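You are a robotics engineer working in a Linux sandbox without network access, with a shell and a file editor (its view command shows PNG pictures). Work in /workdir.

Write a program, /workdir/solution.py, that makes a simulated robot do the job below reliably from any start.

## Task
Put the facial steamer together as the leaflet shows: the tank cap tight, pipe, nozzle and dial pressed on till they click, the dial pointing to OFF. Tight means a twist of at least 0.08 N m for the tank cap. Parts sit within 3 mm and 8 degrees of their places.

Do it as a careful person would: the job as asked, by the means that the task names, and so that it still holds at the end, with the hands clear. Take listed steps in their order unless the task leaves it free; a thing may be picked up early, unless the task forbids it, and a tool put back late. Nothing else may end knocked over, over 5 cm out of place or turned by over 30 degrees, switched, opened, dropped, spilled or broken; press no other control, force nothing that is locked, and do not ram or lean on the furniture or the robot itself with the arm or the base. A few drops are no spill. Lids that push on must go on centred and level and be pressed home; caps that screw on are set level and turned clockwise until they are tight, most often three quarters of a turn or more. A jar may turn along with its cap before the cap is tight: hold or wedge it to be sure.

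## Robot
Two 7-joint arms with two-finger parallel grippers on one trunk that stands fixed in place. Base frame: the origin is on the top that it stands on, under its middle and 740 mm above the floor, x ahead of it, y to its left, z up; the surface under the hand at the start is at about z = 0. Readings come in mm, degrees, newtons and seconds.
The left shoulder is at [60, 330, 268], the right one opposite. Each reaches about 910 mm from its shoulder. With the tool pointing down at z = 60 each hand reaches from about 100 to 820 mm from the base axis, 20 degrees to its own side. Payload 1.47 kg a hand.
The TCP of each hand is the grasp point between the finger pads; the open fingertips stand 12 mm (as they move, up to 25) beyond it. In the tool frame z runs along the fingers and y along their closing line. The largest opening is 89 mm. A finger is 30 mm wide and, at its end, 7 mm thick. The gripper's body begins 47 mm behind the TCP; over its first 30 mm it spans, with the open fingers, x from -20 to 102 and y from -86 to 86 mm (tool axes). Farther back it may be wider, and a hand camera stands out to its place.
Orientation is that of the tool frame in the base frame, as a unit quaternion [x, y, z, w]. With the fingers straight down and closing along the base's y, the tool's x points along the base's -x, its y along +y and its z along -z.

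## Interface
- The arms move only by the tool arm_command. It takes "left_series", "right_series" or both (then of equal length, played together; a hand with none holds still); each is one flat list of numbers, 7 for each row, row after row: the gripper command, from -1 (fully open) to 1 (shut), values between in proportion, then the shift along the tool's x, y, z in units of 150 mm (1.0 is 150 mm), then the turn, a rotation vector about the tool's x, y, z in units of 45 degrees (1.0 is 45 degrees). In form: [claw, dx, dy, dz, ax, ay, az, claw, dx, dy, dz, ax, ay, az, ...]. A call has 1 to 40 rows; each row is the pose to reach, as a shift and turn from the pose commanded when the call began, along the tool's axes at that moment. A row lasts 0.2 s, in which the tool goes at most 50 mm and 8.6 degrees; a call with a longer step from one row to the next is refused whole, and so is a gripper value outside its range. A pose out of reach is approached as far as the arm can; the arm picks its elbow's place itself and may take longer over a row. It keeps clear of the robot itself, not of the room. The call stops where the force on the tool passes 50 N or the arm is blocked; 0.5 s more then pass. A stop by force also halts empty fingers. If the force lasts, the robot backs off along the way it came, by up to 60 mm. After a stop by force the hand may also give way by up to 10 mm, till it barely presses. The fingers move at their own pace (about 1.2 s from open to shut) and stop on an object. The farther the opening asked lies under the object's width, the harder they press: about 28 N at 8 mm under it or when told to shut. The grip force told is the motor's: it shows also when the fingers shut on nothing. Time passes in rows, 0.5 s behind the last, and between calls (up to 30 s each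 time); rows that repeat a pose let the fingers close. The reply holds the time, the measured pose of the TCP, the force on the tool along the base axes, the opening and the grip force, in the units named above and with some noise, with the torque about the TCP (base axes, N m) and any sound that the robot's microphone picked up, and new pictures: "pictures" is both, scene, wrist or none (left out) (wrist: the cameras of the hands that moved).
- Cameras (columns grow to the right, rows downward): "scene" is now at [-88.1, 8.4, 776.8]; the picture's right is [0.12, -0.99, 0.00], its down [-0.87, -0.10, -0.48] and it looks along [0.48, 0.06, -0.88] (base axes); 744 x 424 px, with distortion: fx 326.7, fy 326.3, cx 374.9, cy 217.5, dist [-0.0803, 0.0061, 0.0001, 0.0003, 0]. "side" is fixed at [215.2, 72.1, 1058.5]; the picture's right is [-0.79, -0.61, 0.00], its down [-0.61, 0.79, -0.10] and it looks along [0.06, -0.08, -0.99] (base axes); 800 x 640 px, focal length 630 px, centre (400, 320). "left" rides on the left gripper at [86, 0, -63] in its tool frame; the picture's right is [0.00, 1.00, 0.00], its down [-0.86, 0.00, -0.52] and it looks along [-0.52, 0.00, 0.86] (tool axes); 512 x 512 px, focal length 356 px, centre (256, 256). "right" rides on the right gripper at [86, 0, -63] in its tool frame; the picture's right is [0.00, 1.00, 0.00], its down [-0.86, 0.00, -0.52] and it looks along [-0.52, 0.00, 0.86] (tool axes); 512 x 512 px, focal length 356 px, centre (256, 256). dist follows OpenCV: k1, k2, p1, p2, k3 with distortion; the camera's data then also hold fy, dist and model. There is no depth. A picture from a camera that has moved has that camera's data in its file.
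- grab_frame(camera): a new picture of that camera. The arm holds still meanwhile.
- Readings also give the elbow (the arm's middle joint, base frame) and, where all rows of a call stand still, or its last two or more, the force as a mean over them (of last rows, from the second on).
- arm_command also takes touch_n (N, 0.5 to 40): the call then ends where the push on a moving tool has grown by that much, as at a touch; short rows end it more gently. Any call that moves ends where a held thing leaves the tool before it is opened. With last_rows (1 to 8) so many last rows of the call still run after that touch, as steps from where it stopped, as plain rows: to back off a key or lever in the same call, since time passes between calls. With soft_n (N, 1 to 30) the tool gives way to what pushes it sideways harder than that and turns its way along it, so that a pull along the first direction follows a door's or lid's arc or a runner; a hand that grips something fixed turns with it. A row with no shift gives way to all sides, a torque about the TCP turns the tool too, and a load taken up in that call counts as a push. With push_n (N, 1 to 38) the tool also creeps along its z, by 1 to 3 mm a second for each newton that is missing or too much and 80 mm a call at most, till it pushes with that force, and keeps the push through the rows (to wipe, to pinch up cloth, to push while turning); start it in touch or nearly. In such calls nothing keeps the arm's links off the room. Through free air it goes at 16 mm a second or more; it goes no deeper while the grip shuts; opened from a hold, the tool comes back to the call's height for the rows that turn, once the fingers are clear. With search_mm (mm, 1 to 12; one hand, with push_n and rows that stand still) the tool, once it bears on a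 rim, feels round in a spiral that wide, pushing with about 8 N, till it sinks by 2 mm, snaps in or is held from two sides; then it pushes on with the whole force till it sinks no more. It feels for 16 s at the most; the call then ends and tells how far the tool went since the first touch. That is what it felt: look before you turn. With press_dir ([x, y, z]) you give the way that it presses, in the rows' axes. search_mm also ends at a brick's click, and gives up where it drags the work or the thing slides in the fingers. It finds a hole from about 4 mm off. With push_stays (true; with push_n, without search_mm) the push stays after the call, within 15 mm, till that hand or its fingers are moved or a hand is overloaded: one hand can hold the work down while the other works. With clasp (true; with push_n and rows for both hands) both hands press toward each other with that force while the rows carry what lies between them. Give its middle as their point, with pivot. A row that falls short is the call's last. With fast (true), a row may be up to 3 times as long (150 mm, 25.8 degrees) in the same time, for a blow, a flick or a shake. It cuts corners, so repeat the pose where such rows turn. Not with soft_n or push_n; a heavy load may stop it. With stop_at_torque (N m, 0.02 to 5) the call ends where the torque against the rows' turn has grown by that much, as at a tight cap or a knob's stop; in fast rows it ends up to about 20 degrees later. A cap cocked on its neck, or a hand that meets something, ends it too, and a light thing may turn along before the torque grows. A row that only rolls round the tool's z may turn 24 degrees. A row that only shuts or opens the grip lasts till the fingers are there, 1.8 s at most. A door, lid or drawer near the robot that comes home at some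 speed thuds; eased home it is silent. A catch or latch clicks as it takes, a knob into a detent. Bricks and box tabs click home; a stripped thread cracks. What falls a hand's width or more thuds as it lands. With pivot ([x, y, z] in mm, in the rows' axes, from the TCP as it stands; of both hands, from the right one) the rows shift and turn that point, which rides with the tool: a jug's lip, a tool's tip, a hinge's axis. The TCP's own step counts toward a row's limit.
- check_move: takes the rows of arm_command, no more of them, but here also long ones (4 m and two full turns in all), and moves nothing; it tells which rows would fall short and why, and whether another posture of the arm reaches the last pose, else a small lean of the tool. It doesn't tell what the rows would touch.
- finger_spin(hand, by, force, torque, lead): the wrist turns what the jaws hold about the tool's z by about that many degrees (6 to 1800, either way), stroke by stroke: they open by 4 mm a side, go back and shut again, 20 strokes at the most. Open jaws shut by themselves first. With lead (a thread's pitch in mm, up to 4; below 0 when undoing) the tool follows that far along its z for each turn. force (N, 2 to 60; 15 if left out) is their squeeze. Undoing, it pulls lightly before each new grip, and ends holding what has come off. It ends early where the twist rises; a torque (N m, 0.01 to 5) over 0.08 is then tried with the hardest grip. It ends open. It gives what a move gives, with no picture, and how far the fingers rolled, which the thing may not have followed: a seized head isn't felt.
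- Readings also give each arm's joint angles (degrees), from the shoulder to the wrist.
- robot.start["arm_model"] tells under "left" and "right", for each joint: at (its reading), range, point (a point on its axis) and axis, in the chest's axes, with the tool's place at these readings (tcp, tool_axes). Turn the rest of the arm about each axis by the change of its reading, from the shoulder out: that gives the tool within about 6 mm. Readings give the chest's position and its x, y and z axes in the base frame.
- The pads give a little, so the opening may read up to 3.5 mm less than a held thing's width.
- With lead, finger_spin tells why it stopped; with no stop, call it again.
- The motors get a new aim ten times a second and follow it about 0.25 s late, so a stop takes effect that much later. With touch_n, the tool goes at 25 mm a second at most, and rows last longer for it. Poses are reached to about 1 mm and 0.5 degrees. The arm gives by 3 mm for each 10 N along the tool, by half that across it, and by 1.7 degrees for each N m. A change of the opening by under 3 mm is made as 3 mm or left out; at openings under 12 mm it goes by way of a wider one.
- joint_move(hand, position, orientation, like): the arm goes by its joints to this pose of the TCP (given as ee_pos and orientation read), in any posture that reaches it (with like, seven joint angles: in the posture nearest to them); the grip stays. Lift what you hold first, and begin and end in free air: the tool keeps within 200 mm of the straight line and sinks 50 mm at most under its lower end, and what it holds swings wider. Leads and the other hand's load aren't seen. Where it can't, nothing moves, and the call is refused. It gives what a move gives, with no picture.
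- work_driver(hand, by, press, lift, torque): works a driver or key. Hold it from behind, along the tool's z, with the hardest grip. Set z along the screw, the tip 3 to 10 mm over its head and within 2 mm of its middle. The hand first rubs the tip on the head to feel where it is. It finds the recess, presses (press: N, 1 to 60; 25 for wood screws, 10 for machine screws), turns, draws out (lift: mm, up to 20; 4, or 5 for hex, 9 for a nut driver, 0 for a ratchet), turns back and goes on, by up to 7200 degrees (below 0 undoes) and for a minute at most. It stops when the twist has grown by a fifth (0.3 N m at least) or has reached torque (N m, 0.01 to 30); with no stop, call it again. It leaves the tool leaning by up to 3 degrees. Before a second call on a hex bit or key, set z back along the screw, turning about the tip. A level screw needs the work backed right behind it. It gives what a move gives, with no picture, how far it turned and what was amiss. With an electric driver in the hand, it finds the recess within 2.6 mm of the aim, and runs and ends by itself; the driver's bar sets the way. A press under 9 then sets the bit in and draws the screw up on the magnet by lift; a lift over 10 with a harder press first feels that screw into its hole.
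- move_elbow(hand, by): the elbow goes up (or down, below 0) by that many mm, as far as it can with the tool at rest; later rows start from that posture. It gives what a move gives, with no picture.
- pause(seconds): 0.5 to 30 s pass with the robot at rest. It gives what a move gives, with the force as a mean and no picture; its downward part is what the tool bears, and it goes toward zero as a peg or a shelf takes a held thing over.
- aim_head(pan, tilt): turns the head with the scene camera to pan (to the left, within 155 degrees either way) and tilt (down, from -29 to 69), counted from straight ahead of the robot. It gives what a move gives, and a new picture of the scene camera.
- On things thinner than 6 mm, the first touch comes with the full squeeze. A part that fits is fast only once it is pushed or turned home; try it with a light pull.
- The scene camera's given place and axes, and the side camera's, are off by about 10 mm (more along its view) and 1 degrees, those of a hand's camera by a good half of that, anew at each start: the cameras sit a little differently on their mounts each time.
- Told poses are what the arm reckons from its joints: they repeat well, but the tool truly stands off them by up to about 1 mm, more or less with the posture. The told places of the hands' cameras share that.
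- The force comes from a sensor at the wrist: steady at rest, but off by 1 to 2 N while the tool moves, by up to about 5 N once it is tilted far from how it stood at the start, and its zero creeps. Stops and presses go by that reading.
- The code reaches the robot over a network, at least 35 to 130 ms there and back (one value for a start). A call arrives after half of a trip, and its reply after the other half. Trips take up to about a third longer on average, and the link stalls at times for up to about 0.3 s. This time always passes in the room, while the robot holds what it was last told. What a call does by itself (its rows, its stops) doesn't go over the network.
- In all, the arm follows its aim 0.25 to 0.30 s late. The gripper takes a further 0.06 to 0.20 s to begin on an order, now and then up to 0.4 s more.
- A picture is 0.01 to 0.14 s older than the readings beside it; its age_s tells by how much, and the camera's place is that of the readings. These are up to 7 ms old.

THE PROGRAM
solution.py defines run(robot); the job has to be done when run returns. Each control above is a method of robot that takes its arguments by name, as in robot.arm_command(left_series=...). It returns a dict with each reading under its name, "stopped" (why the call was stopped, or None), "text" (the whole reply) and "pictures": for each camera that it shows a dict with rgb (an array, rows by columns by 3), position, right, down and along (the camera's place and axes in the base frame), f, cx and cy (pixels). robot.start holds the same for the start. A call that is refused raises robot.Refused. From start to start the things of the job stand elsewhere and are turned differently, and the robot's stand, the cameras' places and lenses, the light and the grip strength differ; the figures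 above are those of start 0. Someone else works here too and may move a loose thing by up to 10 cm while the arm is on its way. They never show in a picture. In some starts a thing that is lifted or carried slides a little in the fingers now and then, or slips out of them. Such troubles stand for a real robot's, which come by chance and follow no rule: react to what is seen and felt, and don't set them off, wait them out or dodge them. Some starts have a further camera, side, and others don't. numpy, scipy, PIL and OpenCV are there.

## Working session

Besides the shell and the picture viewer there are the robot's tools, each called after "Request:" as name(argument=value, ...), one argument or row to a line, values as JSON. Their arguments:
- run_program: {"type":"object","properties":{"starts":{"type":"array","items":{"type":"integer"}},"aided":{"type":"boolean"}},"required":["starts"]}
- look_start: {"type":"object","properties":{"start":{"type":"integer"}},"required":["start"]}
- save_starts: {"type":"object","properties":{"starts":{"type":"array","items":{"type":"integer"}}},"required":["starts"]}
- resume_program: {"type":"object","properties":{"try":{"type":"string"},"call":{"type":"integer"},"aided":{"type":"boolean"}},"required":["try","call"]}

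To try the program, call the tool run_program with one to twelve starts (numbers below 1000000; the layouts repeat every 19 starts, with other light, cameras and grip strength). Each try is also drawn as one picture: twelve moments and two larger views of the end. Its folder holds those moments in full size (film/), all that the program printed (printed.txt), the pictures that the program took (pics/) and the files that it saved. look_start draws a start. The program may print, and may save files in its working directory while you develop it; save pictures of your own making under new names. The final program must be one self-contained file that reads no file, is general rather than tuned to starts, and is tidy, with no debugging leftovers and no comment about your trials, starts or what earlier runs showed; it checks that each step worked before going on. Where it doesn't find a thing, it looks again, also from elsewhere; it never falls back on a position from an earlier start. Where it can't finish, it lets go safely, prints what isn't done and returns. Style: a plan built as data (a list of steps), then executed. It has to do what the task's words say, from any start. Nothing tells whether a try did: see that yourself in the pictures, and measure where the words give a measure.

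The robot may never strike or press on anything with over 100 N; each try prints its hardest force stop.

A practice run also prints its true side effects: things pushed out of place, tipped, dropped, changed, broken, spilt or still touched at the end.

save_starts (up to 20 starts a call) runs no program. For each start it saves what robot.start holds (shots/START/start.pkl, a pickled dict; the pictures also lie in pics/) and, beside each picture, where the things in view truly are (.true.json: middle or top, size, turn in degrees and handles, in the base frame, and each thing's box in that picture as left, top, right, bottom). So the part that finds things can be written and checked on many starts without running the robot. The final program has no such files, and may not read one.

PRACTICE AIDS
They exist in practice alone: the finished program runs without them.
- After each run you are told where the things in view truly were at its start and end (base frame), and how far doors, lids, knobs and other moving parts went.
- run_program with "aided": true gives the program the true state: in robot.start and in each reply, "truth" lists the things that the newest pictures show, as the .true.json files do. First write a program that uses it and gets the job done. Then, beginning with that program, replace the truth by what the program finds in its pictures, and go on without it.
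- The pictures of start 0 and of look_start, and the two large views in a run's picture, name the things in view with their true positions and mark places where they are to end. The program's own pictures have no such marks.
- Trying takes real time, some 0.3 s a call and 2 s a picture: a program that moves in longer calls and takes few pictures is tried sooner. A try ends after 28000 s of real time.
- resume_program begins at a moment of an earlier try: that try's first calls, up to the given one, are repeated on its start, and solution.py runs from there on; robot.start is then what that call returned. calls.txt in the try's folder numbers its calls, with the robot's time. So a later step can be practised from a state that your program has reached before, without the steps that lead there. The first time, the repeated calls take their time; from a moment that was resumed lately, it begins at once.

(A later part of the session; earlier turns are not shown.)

```bash
cd /workdir && cat src/c_vision.py src/d_hand.py
```

```text
# ----------------------------------------------------------------------------
# Seeing: a thing's edges are projected into a picture and compared with it
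# ----------------------------------------------------------------------------

CHANNELS = np.array([(0.33, 0.33, 0.33), (1.5, -2.1, 0.6), (0.3, 0.9, -1.2)], np.float32)  # light, red, yellow
HUES = {"yellow": (0, 0, 1), "green": (0, -1, 0), "blue": (0, -0.5, -0.85), "pink": (0, 1, 0),
        "dark": (-1, 0, 0), "grey": (0, 0, -1)}
CLEAR_EDGE = 0.035  # the change per pixel, as a share of the brightness
DIRECTIONS = 16
SCAN_POINTS = 70


class View:
    """A picture without distortion, and the pose of its camera (x right, y down, z along)."""

    def __init__(self, picture, camera=None):
        self.camera = told_camera(picture) if camera is None else camera
        self.focal = np.array([picture["f"], picture.get("fy", picture["f"])])
        self.centre = np.array([picture["cx"], picture["cy"]]) - 0.5
        rgb = np.asarray(picture["rgb"], np.float32)
        if "dist" in picture:
            lens = np.eye(3)
            lens[:2] = np.c_[np.diag(self.focal), self.centre]
            rgb = cv2.undistort(rgb, lens, np.asarray(picture["dist"], float))
        self.colours = cv2.GaussianBlur(rgb @ CHANNELS.T, (0, 0), 0.6)
        self.size = np.array(rgb.shape[1::-1])

    @property
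    def eye(self):
        return self.camera[:3, 3]

    def depth(self, points):
        return (points - self.eye) @ self.camera[:3, 2]

    def scale(self, point):
        """The size of a pixel at this point."""
        return max(float(self.depth(point)), 60.0) / self.focal[0]

    def project(self, points):
        local = (points - self.eye) @ self.camera[:3, :3]
        return local[..., :2] / np.maximum(local[..., 2:], 1.0) * self.focal + self.centre

    def rays(self, pixels):
        return np.c_[(pixels - self.centre) / self.focal, np.ones(len(pixels))] @ self.camera[:3, :3].T

    def shows(self, pixels, margin=4):
        return ((pixels >= margin) & (pixels < self.size - margin)).all(axis=-1)

    def sample(self, pixels):
        at = [pixels[..., 1], pixels[..., 0]]
        return np.stack([map_coordinates(self.colours[..., k], at, order=1, mode="nearest") for k in range(3)], -1)


def told_camera(picture):
    camera = np.eye(4)
    camera[:3, :3] = Rotation.from_matrix(np.c_[picture["right"], picture["down"], picture["along"]]).as_matrix()
    camera[:3, 3] = picture["position"]
    return camera


@dataclass
class Outline:
    """The edges of a thing that a view should show."""
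    points: np.ndarray      # in the thing's frame
    normals: np.ndarray     # in the picture, away from the side that has the hue
    hues: np.ndarray        # the colour that falls off along the normal; zero where it is not known
    rim: np.ndarray         # whether the edge parts two solids, or one from the background
    trust: np.ndarray
    shown: float            # the share of its edges that are neither hidden nor outside the picture


def outline(view, solids, where, others=(), spacing=4.0):
    """The outline of solids at a pose, behind the scene of others, with a point every few pixels."""
    scene = placed(solids, where)
    step = spacing * view.scale(where[:3, 3])
    points, ahead, trust = [], [], []
    for solid, frame in scene:
        if solid.trust:
            along, direction = solid.lines(apply(inverse(frame), view.eye), step)
            points.append(apply(frame, along))
            ahead.append(apply(frame, along + 0.1 * direction))
            trust.append(np.full(len(along), solid.trust))
    points, trust = np.vstack(points), np.concatenate(trust)
    pixels, depth = view.project(points), view.depth(points)
    normals = (view.project(np.vstack(ahead)) - pixels)[:, ::-1] * (1, -1)
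    normals /= np.linalg.norm(normals, axis=1, keepdims=True) + 1e-9
    depths, tints = (found.reshape(3, -1) for found in
                     cast(scene, view.eye, view.rays(np.vstack([pixels, pixels - normals, pixels + normals]))))
    facing = depths[0] > depth - 1.0
    keep = facing & view.shows(pixels) & (cast(others, view.eye, view.rays(pixels))[0] > depth - 1.0)
    rim, hues, flip = tints[1] != tints[2], np.zeros((len(points), 3)), np.zeros(len(points), bool)
    for tint, hue in reversed(HUES.items()):
        tinted = rim & (tints[1:] == tint).any(axis=0)
        hues[tinted], flip[tinted] = hue, tints[2, tinted] == tint
    normals[flip] *= -1
    return Outline(apply(inverse(where), points[keep]), normals[keep], hues[keep], rim[keep], trust[keep],
                   keep.sum() / max(facing.sum(), 1))


def edge_strength(fall, hues):
    """How strongly a fall of colour across an edge speaks for it."""
    plain = np.linalg.norm(fall, axis=-1)
    return np.where(hues.any(axis=-1), np.maximum(0.15 * plain + (fall * hues).sum(axis=-1), 0), plain)


def find_edges(view, shape, where, reach):
    """For each point of an outline, how far along its normal the picture has an edge, and how clear it is."""
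    pixels = view.project(apply(where, shape.points))
    steps = np.arange(-reach - 1.5, reach + 1.6, 0.5)
    across = pixels[:, None] + steps[:, None] * shape.normals[:, None]
    along = shape.normals[:, None, ::-1] * (1, -1)
    profile = sum(view.sample(across + shift * along) for shift in (-1.2, 0, 1.2)) / 3
    fall = (profile[:, :-4] - profile[:, 4:]) / (2 * profile[..., :1].mean(axis=1, keepdims=True) + 40)
    beyond = profile[:, -3:].mean(axis=1, keepdims=True)
    fall[..., 1:] -= fall[..., :1] * beyond[..., 1:] / (beyond[..., :1] + 5)  # a shadow changes no hue
    strength = edge_strength(fall, shape.hues[:, None])
    before, middle, after = strength[:, :-2], strength[:, 1:-1], strength[:, 2:]
    peaks = np.where((middle >= before) & (middle > after), middle, 0)
    pick = np.arange(len(pixels)), (peaks * np.exp(-(steps[3:-3] / reach) ** 2)).argmax(axis=1)
    bend = np.minimum(before[pick] - 2 * middle[pick] + after[pick], -1e-9)
    offsets = steps[3:-3][pick[1]] + np.clip(0.25 * (before[pick] - after[pick]) / bend, -0.25, 0.25)
    return offsets, np.tanh(peaks[pick] / CLEAR_EDGE) ** 2


class Match:
    """The edges that one view shows of a thing, as lines on which the points of its outline should lie."""

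    def __init__(self, view, solids, where, others, reach):
        self.view, self.shape = view, outline(view, solids, where, others)
        self.offsets, self.clearness = find_edges(view, self.shape, where, reach)
        self.lines = self.across(where) + self.offsets
        self.weights = self.clearness * self.shape.trust * np.where(self.shape.rim, 1.0, 0.5)
        self.tolerance = 0.7 + 0.3 / self.shape.trust / view.scale(where[:3, 3])

    def across(self, where):
        return (self.view.project(apply(where, self.shape.points)) * self.shape.normals).sum(axis=1)

    def misfit(self, where, scatter):
        """Residuals in units of their scatter, with the far ones played down."""
        error = (self.across(where) - self.lines) / scatter
        return np.sqrt(self.weights * np.log1p(error ** 2)) * np.sign(error)

    def support(self):
        """The share of the outline's rim that has a clear edge close by."""
        counts = self.shape.trust * np.where(self.shape.rim, 1.0, 0.15)
        return float(counts @ (self.clearness * (np.abs(self.offsets) < self.tolerance)) / (counts.sum() + 1e-6))


@dataclass
class Sighting:
    pose: np.ndarray
    support: float
    shown: float


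def nudged(where, change, axes):
    """The pose after a shift and a turn about its origin, both given along the axes of another pose."""
    frame = axes.copy()
    frame[:3, 3] = where[:3, 3]
    return frame @ pose(change[:3], change[3:]) @ inverse(frame) @ where


def refine(view, solids, guess, others, slack, reach=5.0, axes=ORIGIN):
    """The pose near guess that fits the picture best; slack tells how unsure each of its six measures is."""
    slack = np.array(slack, float)
    spread = np.diag(slack)[:, slack > 0]
    change, where = np.zeros(spread.shape[1]), guess
    for span in (reach, reach, (reach + 2) / 2, 2.0):
        match = Match(view, solids, where, others, span)
        change = least_squares(lambda c: np.r_[match.misfit(nudged(guess, spread @ c, axes), span / 4), c],
                               change, max_nfev=8).x
        where = nudged(guess, spread @ change, axes)
    match = Match(view, solids, where, others, 3.0)
    return Sighting(where, match.support(), match.shape.shown)


class EdgeMaps:
    """A shrunken picture's answer to edges of each direction and hue that lie within a pixel of each place."""

    def __init__(self, view, shrink):
        self.shrink = shrink
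        small = cv2.resize(view.colours, None, fx=1 / shrink, fy=1 / shrink, interpolation=cv2.INTER_AREA)
        light = np.maximum(small[..., :1], 0) + 20
        relative = np.dstack([np.log(light), small[..., 1:] / light])
        self.slopes = [cv2.Sobel(relative, cv2.CV_32F, *order, scale=1 / 8) for order in ((1, 0), (0, 1))]
        self.maps = {}

    def answer(self, hue, direction):
        if (hue, direction) not in self.maps:
            cos, sin, _ = heading(direction * 360 / DIRECTIONS).astype(np.float32)
            x, y = self.slopes
            strength = edge_strength(-cos * x - sin * y, np.array(hue, np.float32))
            strength -= np.abs(edge_strength(sin * x - cos * y, np.array(hue, np.float32)) +
                               edge_strength(cos * y - sin * x, np.array(hue, np.float32))) / 2
            answer = cv2.dilate(np.tanh(np.maximum(strength, 0) / (2 * CLEAR_EDGE)), np.ones((3, 3)))
            self.maps[hue, direction] = np.pad(answer, 1)
        return self.maps[hue, direction]

    def score(self, view, shape, rest, spots):
        """The mean answer to a sample of the outline's points, with the thing on each of the spots."""
        counts = np.cumsum(np.sqrt(shape.trust) * np.where(shape.rim, 1.0, 0.3))
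        sample = np.searchsorted(counts, (np.arange(SCAN_POINTS) + 0.5) / SCAN_POINTS * counts[-1])
        limit = np.array(self.slopes[0].shape[1::-1]) + 1
        total = 0.0
        for point, normal, hue in zip(apply(rest, shape.points[sample]), shape.normals[sample], shape.hues[sample]):
            column, row = np.clip((view.project(spots + point) + 0.5) / self.shrink + 1, 0, limit).astype(int).T
            total += self.answer(tuple(hue), round(bearing(normal) * DIRECTIONS / 360) % DIRECTIONS)[row, column]
        return total / SCAN_POINTS * shape.shown


def scan(view, thing, rests, spots, step, count=4):
    """The few likeliest poses of a thing that stands in one of the rests on one of the spots."""
    spots = spots[view.shows(view.project(spots)) & (view.depth(spots) > 60)]
    if not len(spots):
        return []
    scale = view.scale(np.median(spots, axis=0))
    maps = EdgeMaps(view, max(1.0, step / scale / 2))
    spacing = max(3.0, (thing.radius + thing.height / 3) / scale / 6)
    tiles = np.unique(spots[:, :2] // (0.3 * scale * view.focal[0]), axis=0, return_inverse=True)[1].ravel()
    scores = np.zeros((len(rests), len(spots)))
    for tile in range(tiles.max() + 1):
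        members = tiles == tile
        middle = spots[members].mean(axis=0)
        for row, rest in enumerate(rests):
            shape = outline(view, thing.solids, shifted(rest, middle), spacing=spacing)
            if shape.shown > 0.4:
                scores[row, members] = maps.score(view, shape, rest, spots[members])
    found = []
    while len(found) < count and scores.max() > 0.25:
        row, column = np.unravel_index(scores.argmax(), scores.shape)
        found.append(shifted(rests[row], spots[column]))
        alike = [np.linalg.norm(turn_of(inverse(rests[row]) @ rest)) < 40 for rest in rests]
        scores[np.ix_(alike, np.linalg.norm(spots - spots[column], axis=1) < 4 * step)] = 0
    return found


def solve_mount(shots, mount):
    """Where a camera sits on its wrist, from views of the body at rest.

    Each shot holds a view, the wrist's pose, what hides the body and the body's pose as that view alone gave it.
    Returns the mount, the body's pose and the least support that any view gives them.
    """
    spread = np.array([8, 8, 8, 0.8, 0.8, 0.8, 50, 50, 20])
    last = shots[-1][3]

    def unpack(change):
        x, y, yaw = (change * spread)[6:]
        return (mount @ pose(*(change * spread)[:6].reshape(2, 3)),
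                upright(last[0, 3] + x, last[1, 3] + y, 0, bearing(last[:, 0]) + yaw))

    def seen_as(change):
        seat, body = unpack(change)
        return [view.camera @ inverse(wrist @ seat) @ body for view, wrist, _, _ in shots]

    def matched(poses, span):
        return [Match(view, BODY.solids, where, others, span) for (view, _, others, _), where in zip(shots, poses)]

    def residuals(change, matches, scatter):
        return np.concatenate([m.misfit(where, scatter) for m, where in zip(matches, seen_as(change))] + [change])

    change, poses = np.zeros(len(spread)), [shot[3] for shot in shots]
    for span, scatter in ((3, 8.0), (4, 1.0), (2, 0.5), (2, 0.4)):
        change = least_squares(residuals, change, args=(matched(poses, span), scatter), max_nfev=15).x
        poses = seen_as(change)
    return (*unpack(change), min(match.support() for match in matched(poses, 3)))


def mark_offset(view, dial):
    """By how much the dark line on the dial's top is turned from the dial's -x; None if it does not stand out."""
    angles = np.arange(0, 360, 2.0)
    spokes = np.array([[heading(angle) * radius + UP * DIAL.height for radius in np.arange(4, 10.1, 0.5)]
                       for angle in angles])
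    redness = view.sample(view.project(apply(dial, spokes))) @ (1.0, 0.4, 0.0)
    level = np.log(np.maximum(redness, 0) + 10).mean(axis=1)
    dip = np.minimum(np.roll(level, 14), np.roll(level, -14)) - level
    if dip.max() < 0.12:
        return None
    near = (dip.argmax() + np.arange(-12, 13)) % len(angles)
    weights = np.maximum(np.linspace(*level[near[[0, -1]]], len(near)) - level[near] - dip.max() / 3, 0)
    return bearing(-sum(weight * heading(angle) for weight, angle in zip(weights, angles[near])))


# ----------------------------------------------------------------------------
# A hand
# ----------------------------------------------------------------------------

class Trouble(Exception):
    """Something went otherwise than planned."""


POINTING_DOWN = pose(turn=(0, 180, 0))
CAMERA_OFFSET, CAMERA_HEIGHT, CAMERA_SLOPE = 86.0, 63.0, 0.6  # roughly; enough to aim the camera
WRIST_LIMIT = 165.0
ROW_SHIFT, ROW_TURN = 40.0, 8.0
GIVE_DOWN, GIVE_ASIDE, BEND = 0.5, 0.3, 0.22  # mm for each newton: along a push, across, and outward under a push
FINGER_ROOM = 13.0    # how much wider than a part the fingers open


def yaw_of(tool):
    return bearing(tool[:, 1]) - 90.0


class Hand:
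    def __init__(self, robot, side):
        self.robot, self.side = robot, side
        self.outward = 1 if side == "left" else -1
        self.shoulder = np.array([60.0, 330.0 * self.outward, 0.0])
        self.mount = None       # the camera's pose on the wrist
        self.calibrated = False
        self.part = None        # what it holds
        self.held = None        # that part's pose in the tool frame
        self.clicked = False
        self.read(robot.start)
        self.aim, self.opening = self.tool, self.width  # as last commanded

    def read(self, reply):
        side = self.side
        turn = Rotation.from_quat(reply[f"{side}_orientation"]).as_rotvec(degrees=True)
        self.tool = pose(reply[f"{side}_ee_pos"], turn)
        self.force = np.array(reply.get(f"{side}_mean force", reply[f"{side}_force"]), float)
        self.torque = np.array(reply[f"{side}_ft_torque"], float)
        self.width = reply[f"{side}_width"]
        self.last_joint = reply[f"{side}_joint angles"][-1] * self.outward
        self.stopped = reply.get("stopped")
        self.clicked |= any(line.startswith("heard") and ("snap" in line or "click" in line)
                            for line in reply.get("text", "").splitlines())

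    # Geometry of the arm

    def polar(self, tool):
        """A pose as bearing and distance from the shoulder, height, wrist angle and lean."""
        offset = tool[:3, 3] - self.shoulder
        lean = turn_of(inverse(upright(0, 0, 0, yaw_of(tool)) @ POINTING_DOWN) @ tool)
        wrist = wrap(yaw_of(tool) - bearing(offset) - 180)
        return np.array([bearing(offset), math.hypot(*offset[:2]), offset[2], wrist, *lean])

    def from_polar(self, angle, distance, height, wrist=0.0, *lean):
        spot = self.shoulder + heading(angle) * distance + UP * height
        return upright(*spot, angle + 180 + wrist) @ POINTING_DOWN @ pose(turn=lean or (0, 0, 0))

    def wrist_angle(self, tool):
        """Zero with the camera on the side away from the shoulder, in the middle of the wrist's range."""
        return self.polar(tool)[3]

    def route(self, start, goal, shift=ROW_SHIFT, turn=ROW_TURN):
        """Poses on an arc round the shoulder, along which the wrist stays within its range."""
        first = self.polar(start)
        if start is self.aim:
            first[3] = self.last_joint + wrap(first[3] - self.last_joint)
        change = self.polar(goal) - first
        if abs(wrap(change[3])) < 10:
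            change[3] = wrap(change[3])
        length = math.hypot(math.radians(change[0]) * (first[1] + max(change[1], 0)), *change[1:3])
        angle = abs(change[0] + change[3]) + np.linalg.norm(change[4:])
        count = math.ceil(max(length / shift, angle / turn, 1))
        return [self.from_polar(*(first + change * (k + 1) / count)) for k in range(count)]

    def overlooking(self, point, height, wrist=0.0):
        """The pose at this height from which the camera looks at a point."""
        yaw = bearing(point - self.shoulder) + 180 + wrist
        back = (height + CAMERA_HEIGHT - point[2]) * CAMERA_SLOPE - CAMERA_OFFSET
        return upright(*(point - heading(yaw) * back)[:2], height, yaw) @ POINTING_DOWN

    def hang(self):
        """How far the fingers or what they hold may reach below the TCP."""
        return 30.0 if self.part is None else max(30.0, np.linalg.norm(self.held[:3, 3]) + 5)

    def own_scene(self):
        """What the hand itself puts into its camera's picture."""
        scene = placed(finger_solids(self.width), self.tool)
        return scene + (placed(self.part.solids, self.tool @ self.held) if self.part else [])

    # Moves

    def series(self, poses):
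        claw = float(np.clip(1 - 2 * self.opening / FULL_OPENING, -1, 1))
        steps = [inverse(self.aim) @ where for where in poses]
        return {f"{self.side}_series": [float(value) for step in steps
                                        for value in (claw, *step[:3, 3] / 150, *turn_of(step) / 45)]}

    def reaches(self, *goals):
        stops = [self.aim, *goals]
        poses = [where for start, goal in zip(stops, goals) for where in self.route(start, goal, 150, 60)]
        try:
            return "fall short" not in self.robot.check_move(**self.series(poses))["text"]
        except self.robot.Refused:
            return False

    def play(self, poses, **options):
        """Runs rows through these poses, and keeps track of the commanded pose, which the robot does not tell."""
        reply = self.robot.arm_command(**self.series(poses), **options)
        self.read(reply)
        goal = poses[-1]
        if "push_n" in options:
            self.aim = shifted(goal, UP * (self.tool[2, 3] - GIVE_DOWN * self.force[2] - goal[2, 3]))
        elif goal is not self.aim:
            on_goal = alike(goal, self.tool, 1.5, 1.5) and not self.stopped
            self.aim = shifted(goal, 0.3 * (self.tool - goal)[:3, 3]) if on_goal else self.tool
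        if self.part and abs(self.width - self.part.width) > 4:
            name, self.part = self.part.name, None
            raise Trouble(f"the {name} left the fingers")
        return reply

    def move(self, goal, within=3.0):
        for _ in range(3):
            poses = self.route(self.aim, goal) + [goal]
            for first in range(0, len(poses), 20):
                self.play(poses[first:first + 20])
                if self.stopped:
                    raise Trouble(f"the {self.side} hand was stopped on its way")
            if alike(goal, self.tool, within, 1.5):
                return
        if not alike(goal, self.tool, 3, 2):
            raise Trouble(f"the {self.side} hand fell short")

    def settle(self, goal):
        self.move(goal, within=1.0)

    def rise(self, height):
        if self.tool[2, 3] < height - 3:
            self.move(shifted(self.tool, UP * (height - self.tool[2, 3])), within=8)

    def feel(self, drop, force=4.0, shift=1.5):
        """Goes straight down by at most drop, or up if that is below 0; tells whether a touch ended it."""
        count = int(np.clip(math.ceil(abs(drop) / shift), 1, 40))
        self.play([shifted(self.aim, -UP * drop * (k + 1) / count) for k in range(count)], touch_n=force)
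        return bool(self.stopped)

    def set_opening(self, opening):
        self.opening = opening
        self.play([self.aim] * 3)

    def let_go(self):
        self.part = None
        self.set_opening(min(self.width + FINGER_ROOM, FULL_OPENING))

    def push(self, force, line=None, **options):
        """Presses straight down. The arm bends outward under the load; given a pose, it is kept over that."""
        aside = np.zeros(3)
        if line is not None and self.force[2] > 3:
            outward = heading(bearing(self.tool[:3, 3] - self.shoulder))
            aside = (line - self.tool)[:3, 3] + GIVE_ASIDE * self.force - BEND * (force - self.force[2]) * outward
        poses = [shifted(self.aim, aside * (1, 1, 0) * min((k + 1) / 3, 1)) for k in range(7)]
        self.play(poses, push_n=force, press_dir=[float(value) for value in -UP @ self.aim[:3, :3]], **options)

    def look(self):
        picture = self.play([self.aim], pictures="wrist")["pictures"][self.side]
        self.wrist = told_camera(picture)
        self.wrist[:3, 3] = self.tool[:3, 3]
        if self.mount is None:
            self.mount = inverse(self.wrist) @ told_camera(picture)
        return View(picture, self.wrist @ self.mount)
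```

```bash
cd /workdir && cat src/e_bench.py
```

```text
# ----------------------------------------------------------------------------
# The bench: what is known of the things on it, and how that is kept true
# ----------------------------------------------------------------------------

LOOKOUT = 330.0     # a height of the TCP that clears everything in the room
PARK = (22.0, 255.0)  # bearing and distance from the shoulder
ASTRAY = 125.0      # how far from its last place a thing is looked for first
SURE, LIKELY = 0.62, 0.5  # the support that finds a thing, and that which confirms it
SHOWN = 0.55


def rests(thing, step, yaw=0.0, sweep=None):
    """Upright poses that stand for all of a thing's yaws, or for those within sweep of yaw."""
    span = thing.period if sweep is None else 2 * sweep
    count = max(1, math.ceil(span / math.degrees(1.5 * step / min(1.2 * thing.radius, 110))))
    return [upright(0, 0, 0, yaw + span * ((k + 0.5) / count - 0.5)) for k in range(count)]


def patch(centre, reach, step):
    """A grid of spots on the table round a point."""
    side = np.arange(-reach, reach + 0.1, step)
    offsets = np.stack(np.meshgrid(side, side, 0.0), axis=-1).reshape(-1, 3)
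    return offsets[np.linalg.norm(offsets, axis=1) <= reach] + (*centre[:2], 0)


def best(sightings, least):
    """The sighting with the most support, if that is enough."""
    sightings = [s for s in sightings if s.shown >= SHOWN and s.support >= least]
    return max(sightings, key=lambda s: s.support, default=None)


class Bench:
    def __init__(self, robot):
        self.robot = robot
        self.hands = [Hand(robot, side) for side in ("left", "right")]
        self.hand = self.hands[0]   # the one at work; the other is parked
        self.body = None
        self.trays = []
        self.loose = {}             # part: its pose in the base frame
        self.mounted = {}           # part: its pose in the body's frame

    # What stands where

    def assembly(self, *without):
        """The solids of the body and of what is mounted on it."""
        return BODY.solids + [solid for part, where in self.mounted.items() if part not in without
                              for solid in fixed(part.solids, where)]

    def scene(self, *without):
        scene = [item for tray in self.trays for item in placed(TRAY_WALLS, tray)]
        scene += [item for part, where in self.loose.items() if part not in without
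                  for item in placed(part.solids, where)]
        return scene + placed(self.assembly(*without), self.body)

    def stack(self, part):
        """The mounted parts that share a part's axis."""
        return [other for other in self.mounted if SEATS[other].spot == SEATS[part].spot and other is not part]

    def top(self, parts):
        return max((self.mounted[part][2, 3] + part.height for part in parts), default=0.0)

    def grounded(self, spots):
        """The spots, each at the height of what is under it."""
        for tray in self.trays:
            spots[(np.abs(apply(inverse(tray), spots)[:, :2]) < (118, 88)).all(axis=1), 2] = TRAY_FLOOR
        spots[(np.abs(apply(inverse(self.body), spots)[:, :2]) < (85, 62)).all(axis=1), 2] = DECK
        return spots

    # Getting about

    def park(self, hand):
        hand.rise(LOOKOUT)
        spot = hand.from_polar(PARK[0] * hand.outward, PARK[1], LOOKOUT)
        if gap(hand.tool, spot) > 10:
            hand.move(spot)

    def use(self, hand):
        if hand is not self.hand:
            self.park(self.hand)
            self.hand = hand
        return hand

    def nearest_hands(self, *points):
        """The hands that can see truly, the one with the shortest way to all points first."""
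        hands = [self.hand] if self.hand.part else [hand for hand in self.hands if hand.calibrated]
        return sorted(hands, key=lambda hand: sum(np.linalg.norm((p - hand.shoulder)[:2]) ** 4 for p in points))

    def above(self, goal):
        """The pose over goal at which the hand and its load clear all parts."""
        tallest = max(TRAY_FLOOR + PIPE.height, self.top(self.mounted) + 8)
        return shifted(goal, UP * max(tallest + 20 + self.hand.hang() - goal[2, 3], 0))

    def fly(self, goal):
        """Up, across, and no farther down than is clear of all parts."""
        hand, goal = self.hand, self.above(goal)
        hand.rise(goal[2, 3] if goal[2, 3] > 290 else self.above(hand.tool)[2, 3])
        hand.move(goal)

    def overlook(self, point, height, wrist=0.0):
        """A view of a point by the nearest hand that gets there; None if neither does."""
        for hand in self.nearest_hands(point):
            goal = self.use(hand).overlooking(point, height, wrist)
            if hand.reaches(self.above(hand.tool), self.above(goal)):
                self.fly(goal)
                return hand.look()
        return None

    # Seeing the body

    def scan_body(self, view, guess, reach, sweep, lifts=(0,), slack=(8, 8, 1, 0, 0, 5)):
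        """The body within reach and sweep of a guess, lifted by one of the lifts where the camera is not yet true."""
        solids, hidden = self.assembly(), self.hand.own_scene()
        thing = Thing("assembly", solids, 60, BODY.height)
        turns = [shifted(rest, UP * lift) for rest in rests(thing, 3, bearing(guess[:, 0]), sweep) for lift in lifts]
        guesses = scan(view, thing, turns, patch(guess[:3, 3], reach, 3), 3, 3)
        return best([refine(view, solids, where, hidden, slack, 6) for where in guesses], SURE)

    def see_body(self, view):
        """Brings the body's pose up to date; tells whether it stands where it stood."""
        level = shifted(self.body, -UP * self.body[2, 3])
        found = best([refine(view, self.assembly(), level, self.hand.own_scene(), (2, 2, 0.2, 0, 0, 2), 6)], LIKELY)
        found = found or self.scan_body(view, level, 20, 10)
        for height, wrist in ((230, 0), (LOOKOUT, 0), (LOOKOUT, 70), (LOOKOUT, -70)):
            if found is None:
                self.hand.rise(height)
                view, level = self.overlook(self.body[:3, 3], height, wrist), None
                found = view and self.scan_body(view, self.body, ASTRAY + 20, 60)
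        if found is None:
            raise Trouble("the body is not to be seen")
        stayed = level is not None and gap(found.pose, self.body) < 4
        self.body = found.pose
        return stayed

    # Seeing the loose things

    def scan_tray(self, view, centre):
        guesses = scan(view, TRAY, rests(TRAY, 8), patch(centre, 200, 8), 8, 3)
        found = best([refine(view, TRAY.solids, where, self.hand.own_scene(), (20, 20, 0, 0, 0, 10), 6)
                      for where in guesses if gap(where, self.body) > 120], LIKELY)
        if found:
            self.trays = [tray for tray in self.trays if gap(tray, found.pose) > 150] + [found.pose]
        return found and found.pose

    def fit_part(self, view, part, guess):
        slack = (5, 5, 0, 0, 0, 20 if part.period else 0)
        return refine(view, part.solids, guess, self.scene(part) + self.hand.own_scene(), slack, 4)

    def scan_part(self, view, part, centre, reach):
        spots = self.grounded(patch(centre, reach, part.grain))
        return [self.fit_part(view, part, guess)
                for guess in scan(view, part, rests(part, part.grain), spots, part.grain, 3)]

    def note(self, view, part, found):
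        where = found.pose
        if part is DIAL:
            where = upright(*where[:3, 3], bearing(self.loose.get(DIAL, where)[:, 0]))
            where = where @ upright(0, 0, 0, mark_offset(view, where) or 0)
        self.loose[part] = where

    def track(self, view, part):
        """Brings a loose part's pose up to date; tells whether the view shows it."""
        last = self.loose[part]
        there = self.fit_part(view, part, last)
        if there.shown < SHOWN:
            return False
        found = best([there], SURE) or best([there] + self.scan_part(view, part, last[:3, 3], 12), LIKELY)
        found = found or best(self.scan_part(view, part, last[:3, 3], ASTRAY), SURE)
        if found:
            self.note(view, part, found)
        return found is not None

    def track_round(self, view, part):
        """Tracks a part and its neighbours; tells whether the view shows the part."""
        near = [other for other in PARTS if other in self.loose and gap(self.loose[other], self.loose[part]) < 200]
        return part in [other for other in near if self.track(view, other)]

    def missing(self):
        return [part for part in PARTS if part not in (*self.loose, *self.mounted, self.hand.part)]

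    def search(self, points):
        """Looks round each of the points, from several sides, until no part is missing."""
        for wrist in (0, 70, -70):
            for point in points:
                view = self.overlook(point, LOOKOUT, wrist) if self.missing() else None
                tray = view and self.scan_tray(view, point)
                if tray is not None:
                    point = tray[:3, 3]
                    view = self.overlook(point, 220, wrist)
                for part in self.missing() if view else ():
                    found = best(self.scan_part(view, part, point, 140 if wrist == 0 else 220), SURE)
                    if found:
                        self.note(view, part, found)
        if self.missing():
            raise Trouble("not to be seen: the " + ", the ".join(part.name for part in self.missing()))

    def tray_places(self):
        """Where trays are known or likely to stand: on either side of the body."""
        beside = [self.body[:3, 3] * (1, 1, 0) + (0, side * 290, 0) for side in (-1, 1)]
        return [min([tray[:3, 3] for tray in self.trays if np.linalg.norm(tray[:3, 3] - point) < 200] or [point],
                    key=np.linalg.norm) for point in beside]
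```

```bash
cd /workdir && cat src/f_work.py src/g_plan.py
```

```text
# ----------------------------------------------------------------------------
# Getting ready
# ----------------------------------------------------------------------------

HEAD_AIMS = ((0, 63), (-30, 63), (30, 63), (0, 45))
WORK_AREA = (280, -60)
CALIBRATION_VIEWS = (  # the TCP's height, the wrist's angle, and how far to the side of the body the camera looks
    (175, -80, 35), (175, 80, -35), (130, 0, 45), (130, 0, -45))
UNTRUE_LIFTS, UNTRUE_SLACK = (-12, 0, 12), (10, 10, 10, 1, 1, 5)


def park_both(bench, _=None):
    for hand in bench.hands:
        hand.rise(LOOKOUT)
    for hand in bench.hands:
        bench.park(hand)


def body_guesses(bench):
    """Poses at which the head camera makes out the body, the likeliest of each picture first."""
    for pan, tilt in HEAD_AIMS:
        park_both(bench)
        view = View(bench.robot.aim_head(pan=pan, tilt=tilt)["pictures"]["scene"])
        spots = patch(WORK_AREA, 420, 5)
        spots = spots[np.abs(spots[:, 0] - WORK_AREA[0]) < 200]
        sightings = [refine(view, BODY.solids, guess, [], (20, 20, 10, 0, 0, 10), 4)
                     for guess in scan(view, BODY, rests(BODY, 9), spots, 5, 3)]
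        yield from (s.pose for s in sorted(sightings, key=lambda s: -s.support) if s.support > LIKELY)


def shot_of_body(bench, goal, reach, sweep):
    """One of the shots that solve_mount takes; None if the hand does not get there or does not see the body."""
    hand = bench.hand
    if not hand.reaches(goal):
        return None
    hand.move(goal)
    view = hand.look()
    found = bench.scan_body(view, shifted(bench.body, -UP * bench.body[2, 3]), reach, sweep, UNTRUE_LIFTS, UNTRUE_SLACK)
    if found is None:
        return None
    bench.body = upright(*found.pose[:2, 3], 0, bearing(found.pose[:, 0]))
    return view, hand.wrist, hand.own_scene(), found.pose


def calibrate(bench, hand):
    """Finds how a hand's camera sits on its wrist, from views of the body all round."""
    bench.use(hand)
    for _ in range(3):
        hand.rise(LOOKOUT)
        shots = [shot_of_body(bench, hand.overlooking(bench.body[:3, 3] + UP * DECK, LOOKOUT), ASTRAY + 20, 45)]
        for height, wrist, aside in CALIBRATION_VIEWS if shots[0] else ():
            goal = hand.overlooking(bench.body[:3, 3] + UP * DECK, height, wrist) @ pose((0, aside, 0))
            shots.append(shot_of_body(bench, goal, 30, 8))
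        shots = [shot for shot in shots if shot]
        if not shots:
            return
        if len(shots) >= 4:
            mount, body, support = solve_mount(shots, hand.mount)
            if support > SURE:
                hand.mount, hand.calibrated, bench.body = mount, True, body
                return


def find_body(bench, _):
    """Finds the body, and sets the camera of each hand that is near enough to work on it."""
    for guess in body_guesses(bench):
        bench.body = guess
        for hand in bench.hands:
            if np.linalg.norm(guess[:2, 3] - hand.shoulder[:2]) < 500 and not hand.calibrated:
                calibrate(bench, hand)
        if any(hand.calibrated for hand in bench.hands):
            return
    raise Trouble("the body is not to be seen")


def find_parts(bench, _):
    bench.search(bench.tray_places())


# ----------------------------------------------------------------------------
# Choosing how the hand comes at a place
# ----------------------------------------------------------------------------

LEANS = (0, -8, 8, -15, 15, -22, 22)
SIGHT_LINE = segment(np.array([CAMERA_OFFSET, 0, -CAMERA_HEIGHT]), np.array([40.0, 0, -15]), 4)[0]


class Approach:
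    """Rates poses of the hand at one place, among the things round it."""

    def __init__(self, bench, centre, opening, without, wrist=0.0):
        self.bench, self.hand, self.wrist = bench, bench.hand, wrist
        self.relief = Relief(bench.scene(*without), centre)
        self.skin = hand_skin(opening)
        self.reached = {}

    def cost(self, tool):
        wrist = self.hand.wrist_angle(tool)
        room = self.relief.room(apply(tool, self.skin)) if abs(wrist) <= WRIST_LIMIT else 0
        if room == 0:
            return math.inf
        blind = self.relief.room(apply(tool, SIGHT_LINE)) < 10
        lean = 180 - tilt_of(tool)
        return 60 / room + 4 * blind + 0.25 * lean + ((wrist - self.wrist) / 80) ** 2

    def in_reach(self, tool):
        key = tuple(np.round(tool, 2).ravel())
        if key not in self.reached:
            self.reached[key] = self.hand.reaches(self.bench.above(self.hand.tool), self.bench.above(tool), tool)
        return self.reached[key]

    def cheapest(self, tools, tries=25):
        """The pose with the least cost that the arm reaches, and that cost."""
        for cost, tool in sorted(((self.cost(tool), tool) for tool in tools), key=lambda item: item[0])[:tries]:
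            if cost < math.inf and self.in_reach(tool):
                return tool, cost
        return None, math.inf


def seat_approach(bench, part):
    wrist = STROKE if part is CAP else 0.0
    centre = apply(bench.body, SEATS[part].spot)
    return Approach(bench, centre, part.width + FINGER_ROOM, [part] + bench.stack(part), wrist)


def seated(bench, part, grip):
    """The tool's poses with which a part in this grip is home."""
    spins = (0,) if SEATS[part].aimed else range(0, 360, 15)
    return [bench.body @ SEATS[part].pose() @ upright(0, 0, 0, spin) @ grip for spin in spins]


def choose_grip(bench, part):
    """The tool's pose on a loose part with which a hand can both take it and set it on its seat."""
    where, seat = bench.loose[part], apply(bench.body, SEATS[part].spot)
    for hand in bench.nearest_hands(where[:3, 3], seat, seat):
        bench.use(hand)
        taking, setting = Approach(bench, where[:3, 3], part.width + FINGER_ROOM, [part]), seat_approach(bench, part)
        options = []
        for lean in LEANS:
            grips = [gripping(part, yaw, lean) for yaw in part.yaws]
            to_set = [min(map(setting.cost, seated(bench, part, grip))) for grip in grips[:None if SEATS[part].aimed else 1]]
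            options += zip(np.add([taking.cost(where @ grip) for grip in grips], to_set), grips)
        for cost, grip in sorted(options, key=lambda option: option[0])[:40]:
            if cost < math.inf and taking.in_reach(where @ grip):
                if setting.cheapest(seated(bench, part, grip))[0] is not None:
                    return grip
    raise Trouble(f"no hand can take the {part.name} to its seat")


# ----------------------------------------------------------------------------
# Taking a part and setting it on
# ----------------------------------------------------------------------------

SQUEEZE = 10.0  # how much narrower than a part the fingers are told to shut
FEEL_RADII = (0, 0.4, 0.7, 0.9, 1.1, 1.3, 1.5, 1.7, 1.9)


def come_over(bench, part):
    """Brings the open hand close over a loose part; returns the grip to take, or None if things have moved."""
    if part not in bench.loose:
        bench.search(bench.tray_places() + [bench.body[:3, 3]])
    known = dict(bench.loose)
    grip = choose_grip(bench, part)
    hand = bench.hand
    hand.opening = part.width + FINGER_ROOM
    bench.fly(known[part] @ grip)
    for near in (False, True):
        if near:
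            goal = shifted(bench.loose[part] @ grip, UP * (part.height - part.grip + 18))
            hand.move(goal)
        if not bench.track_round(hand.look(), part):
            del bench.loose[part]
            return None
        if not all(alike(where, bench.loose[other], 5, 12 if other is part else 360) for other, where in known.items()):
            return None
    return grip


def take(bench, part):
    if bench.hand.part is part:
        return
    for _ in range(5):
        grip = come_over(bench, part)
        if grip is not None:
            break
    else:
        raise Trouble(f"the {part.name} does not show where it was")
    hand, goal = bench.hand, bench.loose[part] @ grip
    hand.settle(shifted(goal, UP * (part.height - part.grip + 5)))
    if hand.feel(hand.tool[2, 3] - goal[2, 3], force=6, shift=4):
        raise Trouble(f"the fingers met something beside the {part.name}")
    hand.set_opening(part.width - SQUEEZE)
    if abs(hand.width - part.width) > 3:
        raise Trouble(f"the fingers did not close on the {part.name}")
    held = inverse(hand.tool) @ bench.loose.pop(part)
    held[1, 3] = 0  # the jaws have centred it
    hand.part, hand.held, hand.clicked = part, held, False
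    if hand.feel(-15, force=10, shift=5):
        bench.loose[part] = goal @ held
        hand.let_go()
        raise Trouble(f"the {part.name} does not lift")


def see_held(bench, view):
    """Brings the pose of the part in the fingers up to date: it may have slid or swung between the pads."""
    hand = bench.hand
    part, where = hand.part, hand.tool @ hand.held
    fingers = placed(finger_solids(hand.width), hand.tool)
    still = refine(view, part.solids, where, fingers, (0.5, 0.5, 0, 0, 0, 0), 4)
    if part is DIAL:
        hand.held = hand.held @ upright(0, 0, 0, mark_offset(view, still.pose) or 0)


def see_seat(bench, view, part):
    """The pose of a part's seat, moved to where the top of what it goes on is seen."""
    seat, stack = bench.body @ SEATS[part].pose(), bench.stack(part)
    if part in (TANK, ) or not stack:
        return seat
    solids = [solid for other in stack for solid in fixed(other.solids, bench.mounted[other])]
    found = refine(view, solids, bench.body, bench.scene(*stack) + bench.hand.own_scene(), (1, 1, 0, 0, 0, 0), 3)
    return found.pose @ SEATS[part].pose() if found.support > LIKELY and gap(found.pose, bench.body) < 3 else seat


def bring(bench, part):
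    """Carries the held part to just over its seat, in line with it."""
    hand, seat = bench.hand, SEATS[part]
    hover = max(seat.mouth, bench.top(bench.stack(part))) - seat.foot
    for _ in range(4):
        home, _ = seat_approach(bench, part).cheapest(seated(bench, part, inverse(hand.held)))
        if home is None:
            raise Trouble(f"the hand cannot set the {part.name} on its seat")
        spin = inverse(bench.body @ seat.pose()) @ home @ hand.held
        bench.fly(home)
        if not bench.see_body(hand.look()):
            continue
        hand.move(shifted(bench.body @ seat.pose() @ spin @ inverse(hand.held), UP * (hover + 14)))
        view = hand.look()
        see_held(bench, view)
        if bench.see_body(view):
            hand.settle(shifted(see_seat(bench, view, part) @ spin @ inverse(hand.held), UP * (hover + 3)))
            return
    raise Trouble("the body does not stay where it is")


def foot_height(hand):
    return (hand.tool @ hand.held)[2, 3]


def insert(bench, part):
    """Lowers the held part into its seat; where it meets the rim, it is lifted and tried a little to the side."""
    hand, seat, start = bench.hand, SEATS[part], bench.hand.aim
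    for k, radius in enumerate(FEEL_RADII):
        if radius:
            hand.move(shifted(start, heading(137.5 * k) * radius))
        hand.feel(foot_height(hand) - seat.foot + 2, force=3)
        line = hand.tool
        for force in sorted({6, seat.push}):
            if force == 6 or foot_height(hand) < seat.mouth - 0.5:
                hand.push(force, line)
        if foot_height(hand) < seat.mouth - 1.2:
            return
    hand.move(start)
    raise Trouble(f"the {part.name} does not enter its seat")


def release(bench, part):
    """Lets go of a part on its seat, and looks whether it stands there."""
    hand, seat = bench.hand, SEATS[part]
    bench.mounted[part] = seat.pose(max(foot_height(hand), seat.foot))
    hand.let_go()
    hand.move(shifted(hand.tool, UP * (part.height - part.grip + 15)))
    view = hand.look()
    if not bench.see_body(view):
        raise Trouble("the body has moved")
    found = refine(view, part.solids, bench.body @ bench.mounted[part], bench.scene(part) + hand.own_scene(),
                   (1, 1, 0.1, 0, 0, 3 if part.period else 0), 4)
    if part is DIAL:
        mark_offset(view, found.pose)


def press_home(bench, part):
    """Feels with the fingertips how high a mounted part stands, and presses it down until it is home."""
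    hand, seat = bench.hand, SEATS[part]
    home = bench.body @ seat.pose()
    proud = bench.mounted[part][2, 3] - seat.foot + 5
    tools = [shifted(home @ pressing(part, yaw, lean), UP * proud) for yaw in part.yaws for lean in LEANS]
    start, _ = Approach(bench, home[:3, 3], part.hollow, [], hand.wrist_angle(hand.tool)).cheapest(tools)
    if start is None:
        raise Trouble(f"the hand cannot press on the {part.name}")
    if not alike(start, hand.tool, 40, 10):
        bench.fly(start)
    hand.set_opening(part.hollow)
    hand.settle(start)
    level = start[2, 3] - proud
    if not hand.feel(proud + 4):
        raise Trouble(f"the {part.name} is not on its seat")
    for force in (6, 13, 20, 26, 32, 38):
        hand.push(force, start)
        if hand.tool[2, 3] - level < 1.5 and (hand.clicked or not seat.clicks):
            break
    else:
        raise Trouble(f"the {part.name} does not go home")
    bench.mounted[part] = seat.pose()
    hand.move(shifted(hand.tool, UP * 20))


# ----------------------------------------------------------------------------
# The tank's cap
# ----------------------------------------------------------------------------

STROKE = 125.0      # the wrist's angle at either end of a stroke
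SCREW_PUSH = 8.0
WEDGE_MOMENT = 0.6  # N m; tips the tank against its well so that it cannot turn along
TIGHT = 0.16        # N m


def twist_clockwise(hand, angle, step=20.0):
    count = math.ceil(angle / step)
    turns = [hand.aim @ upright(0, 0, 0, angle * (k + 1) / count) for k in range(count)]
    hand.play(turns + turns[-1:] * 2, push_n=SCREW_PUSH)


def turn_stroke(bench, _=None):
    """Turns the held cap as far as the wrist goes; tells whether it went down its thread all the way."""
    hand = bench.hand
    angle, before = hand.wrist_angle(hand.tool) + STROKE, hand.tool[2, 3]
    while angle > 20 and not hand.reaches(hand.aim @ upright(0, 0, 0, angle)):
        angle -= 20
    twist_clockwise(hand, angle)
    return before - hand.tool[2, 3] > 0.6 * 3 * angle / 360


def regrip_cap(bench, wrist):
    """Takes the mounted cap anew, with the wrist turned back."""
    hand = bench.hand
    cap = bench.body @ bench.mounted[CAP]
    tools = [cap @ gripping(CAP, yaw, 0) for yaw in CAP.yaws]
    goal, _ = Approach(bench, cap[:3, 3], CAP.width + FINGER_ROOM, [CAP, TANK], wrist).cheapest(tools)
    if goal is None:
        raise Trouble("the hand cannot take the cap")
    hand.opening = CAP.width + FINGER_ROOM
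    hand.move(shifted(goal, UP * 20))
    hand.settle(goal)
    hand.set_opening(CAP.width - SQUEEZE)
    hand.part, hand.held = CAP, inverse(hand.tool) @ cap
    zero = hand.force, hand.torque
    hand.push(SCREW_PUSH)
    return zero


def leave_cap(bench):
    hand = bench.hand
    bench.mounted[CAP] = SEATS[CAP].pose(max(foot_height(hand), SEATS[CAP].foot))
    hand.let_go()
    hand.move(shifted(hand.tool, UP * 20))


def screw_down(bench, _):
    for _ in range(6):
        regrip_cap(bench, STROKE)
        sank = turn_stroke(bench)
        leave_cap(bench)
        if not sank or bench.mounted[CAP][2, 3] < SEATS[CAP].foot + 0.3:
            return


def tighten(bench, _):
    """Wedges the tank in its well by tipping it, and turns the cap until the twist is enough."""
    hand = bench.hand
    force, torque = regrip_cap(bench, 90)
    foot = apply(bench.body, SEATS[TANK].pose()[:3, 3])
    inward = (bench.body[:3, 3] - foot) * (1, 1, 0)
    axis = np.cross(UP, inward / np.linalg.norm(inward))

    def tipped(angle):
        return pose(foot) @ pose(turn=axis * angle) @ pose(-foot) @ hand.aim

    tip = 0
    while tip < 10 and -(hand.torque - torque + np.cross(hand.tool[:3, 3] - foot, hand.force - force) / 1000) @ axis < WEDGE_MOMENT:
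        hand.play([tipped(1)] * 4, push_n=SCREW_PUSH)
        tip += 1
    twist = turned = 0
    while twist < TIGHT and turned < 170:
        angle = 9 if twist < 0.09 else 4
        twist_clockwise(hand, angle, 5)
        twist, turned = -(hand.torque - torque) @ hand.tool[:3, 2], turned + angle
    hand.play([tipped(-tip * (k + 1) / 4) for k in range(4)])
    leave_cap(bench)
    if twist < TIGHT:
        raise Trouble("the cap is not yet tight")
    bench.mounted[CAP] = SEATS[CAP].pose()


# ----------------------------------------------------------------------------
# The plan
# ----------------------------------------------------------------------------

@dataclass(frozen=True)
class Step:
    aim: str
    part: Thing
    actions: tuple


MOUNT = (take, bring, insert, release, press_home)
PLAN = [
    Step("find the body", BODY, (find_body,)),
    Step("find the parts", TRAY, (find_parts,)),
    Step("put the filter in its seat", FILTER, MOUNT),
    Step("put the tank over the filter", TANK, MOUNT),
    Step("start the cap on the tank", CAP, (take, bring, insert, turn_stroke, release)),
    Step("screw the cap tight", CAP, (screw_down, tighten)),
    Step("click the pipe into its socket", PIPE, MOUNT),
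    Step("put the basket in the pipe", BASKET, MOUNT),
    Step("put the wick in the basket", WICK, MOUNT),
    Step("click the nozzle onto the pipe", NOZZLE, MOUNT),
    Step("click the dial on, pointing to OFF", DIAL, MOUNT),
    Step("take the hands away", BODY, (park_both,)),
]


ATTEMPTS = 3


def back_off(bench, step):
    """After trouble: takes the hand up and away, and makes no claim about a part that is not known to be home."""
    hand, part = bench.hand, step.part
    if take in step.actions and part in bench.mounted:
        bench.loose[part] = bench.body @ bench.mounted.pop(part)
    elif take not in step.actions and hand.part:
        hand.let_go()
    hand.rise(bench.above(hand.tool)[2, 3])


def carry_out(bench, step):
    for _ in range(ATTEMPTS):
        try:
            for action in step.actions:
                action(bench, step.part)
            return True
        except Trouble as trouble:
            print(f"Trying to {step.aim}: {trouble}.")
            back_off(bench, step)
    return False


def run(robot):
    bench = Bench(robot)
    for number, step in enumerate(PLAN):
        if not carry_out(bench, step):
            print("Not done: " + "; ".join(left.aim for left in PLAN[number:]) + ".")
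            return
    print("The steamer is put together.")
```

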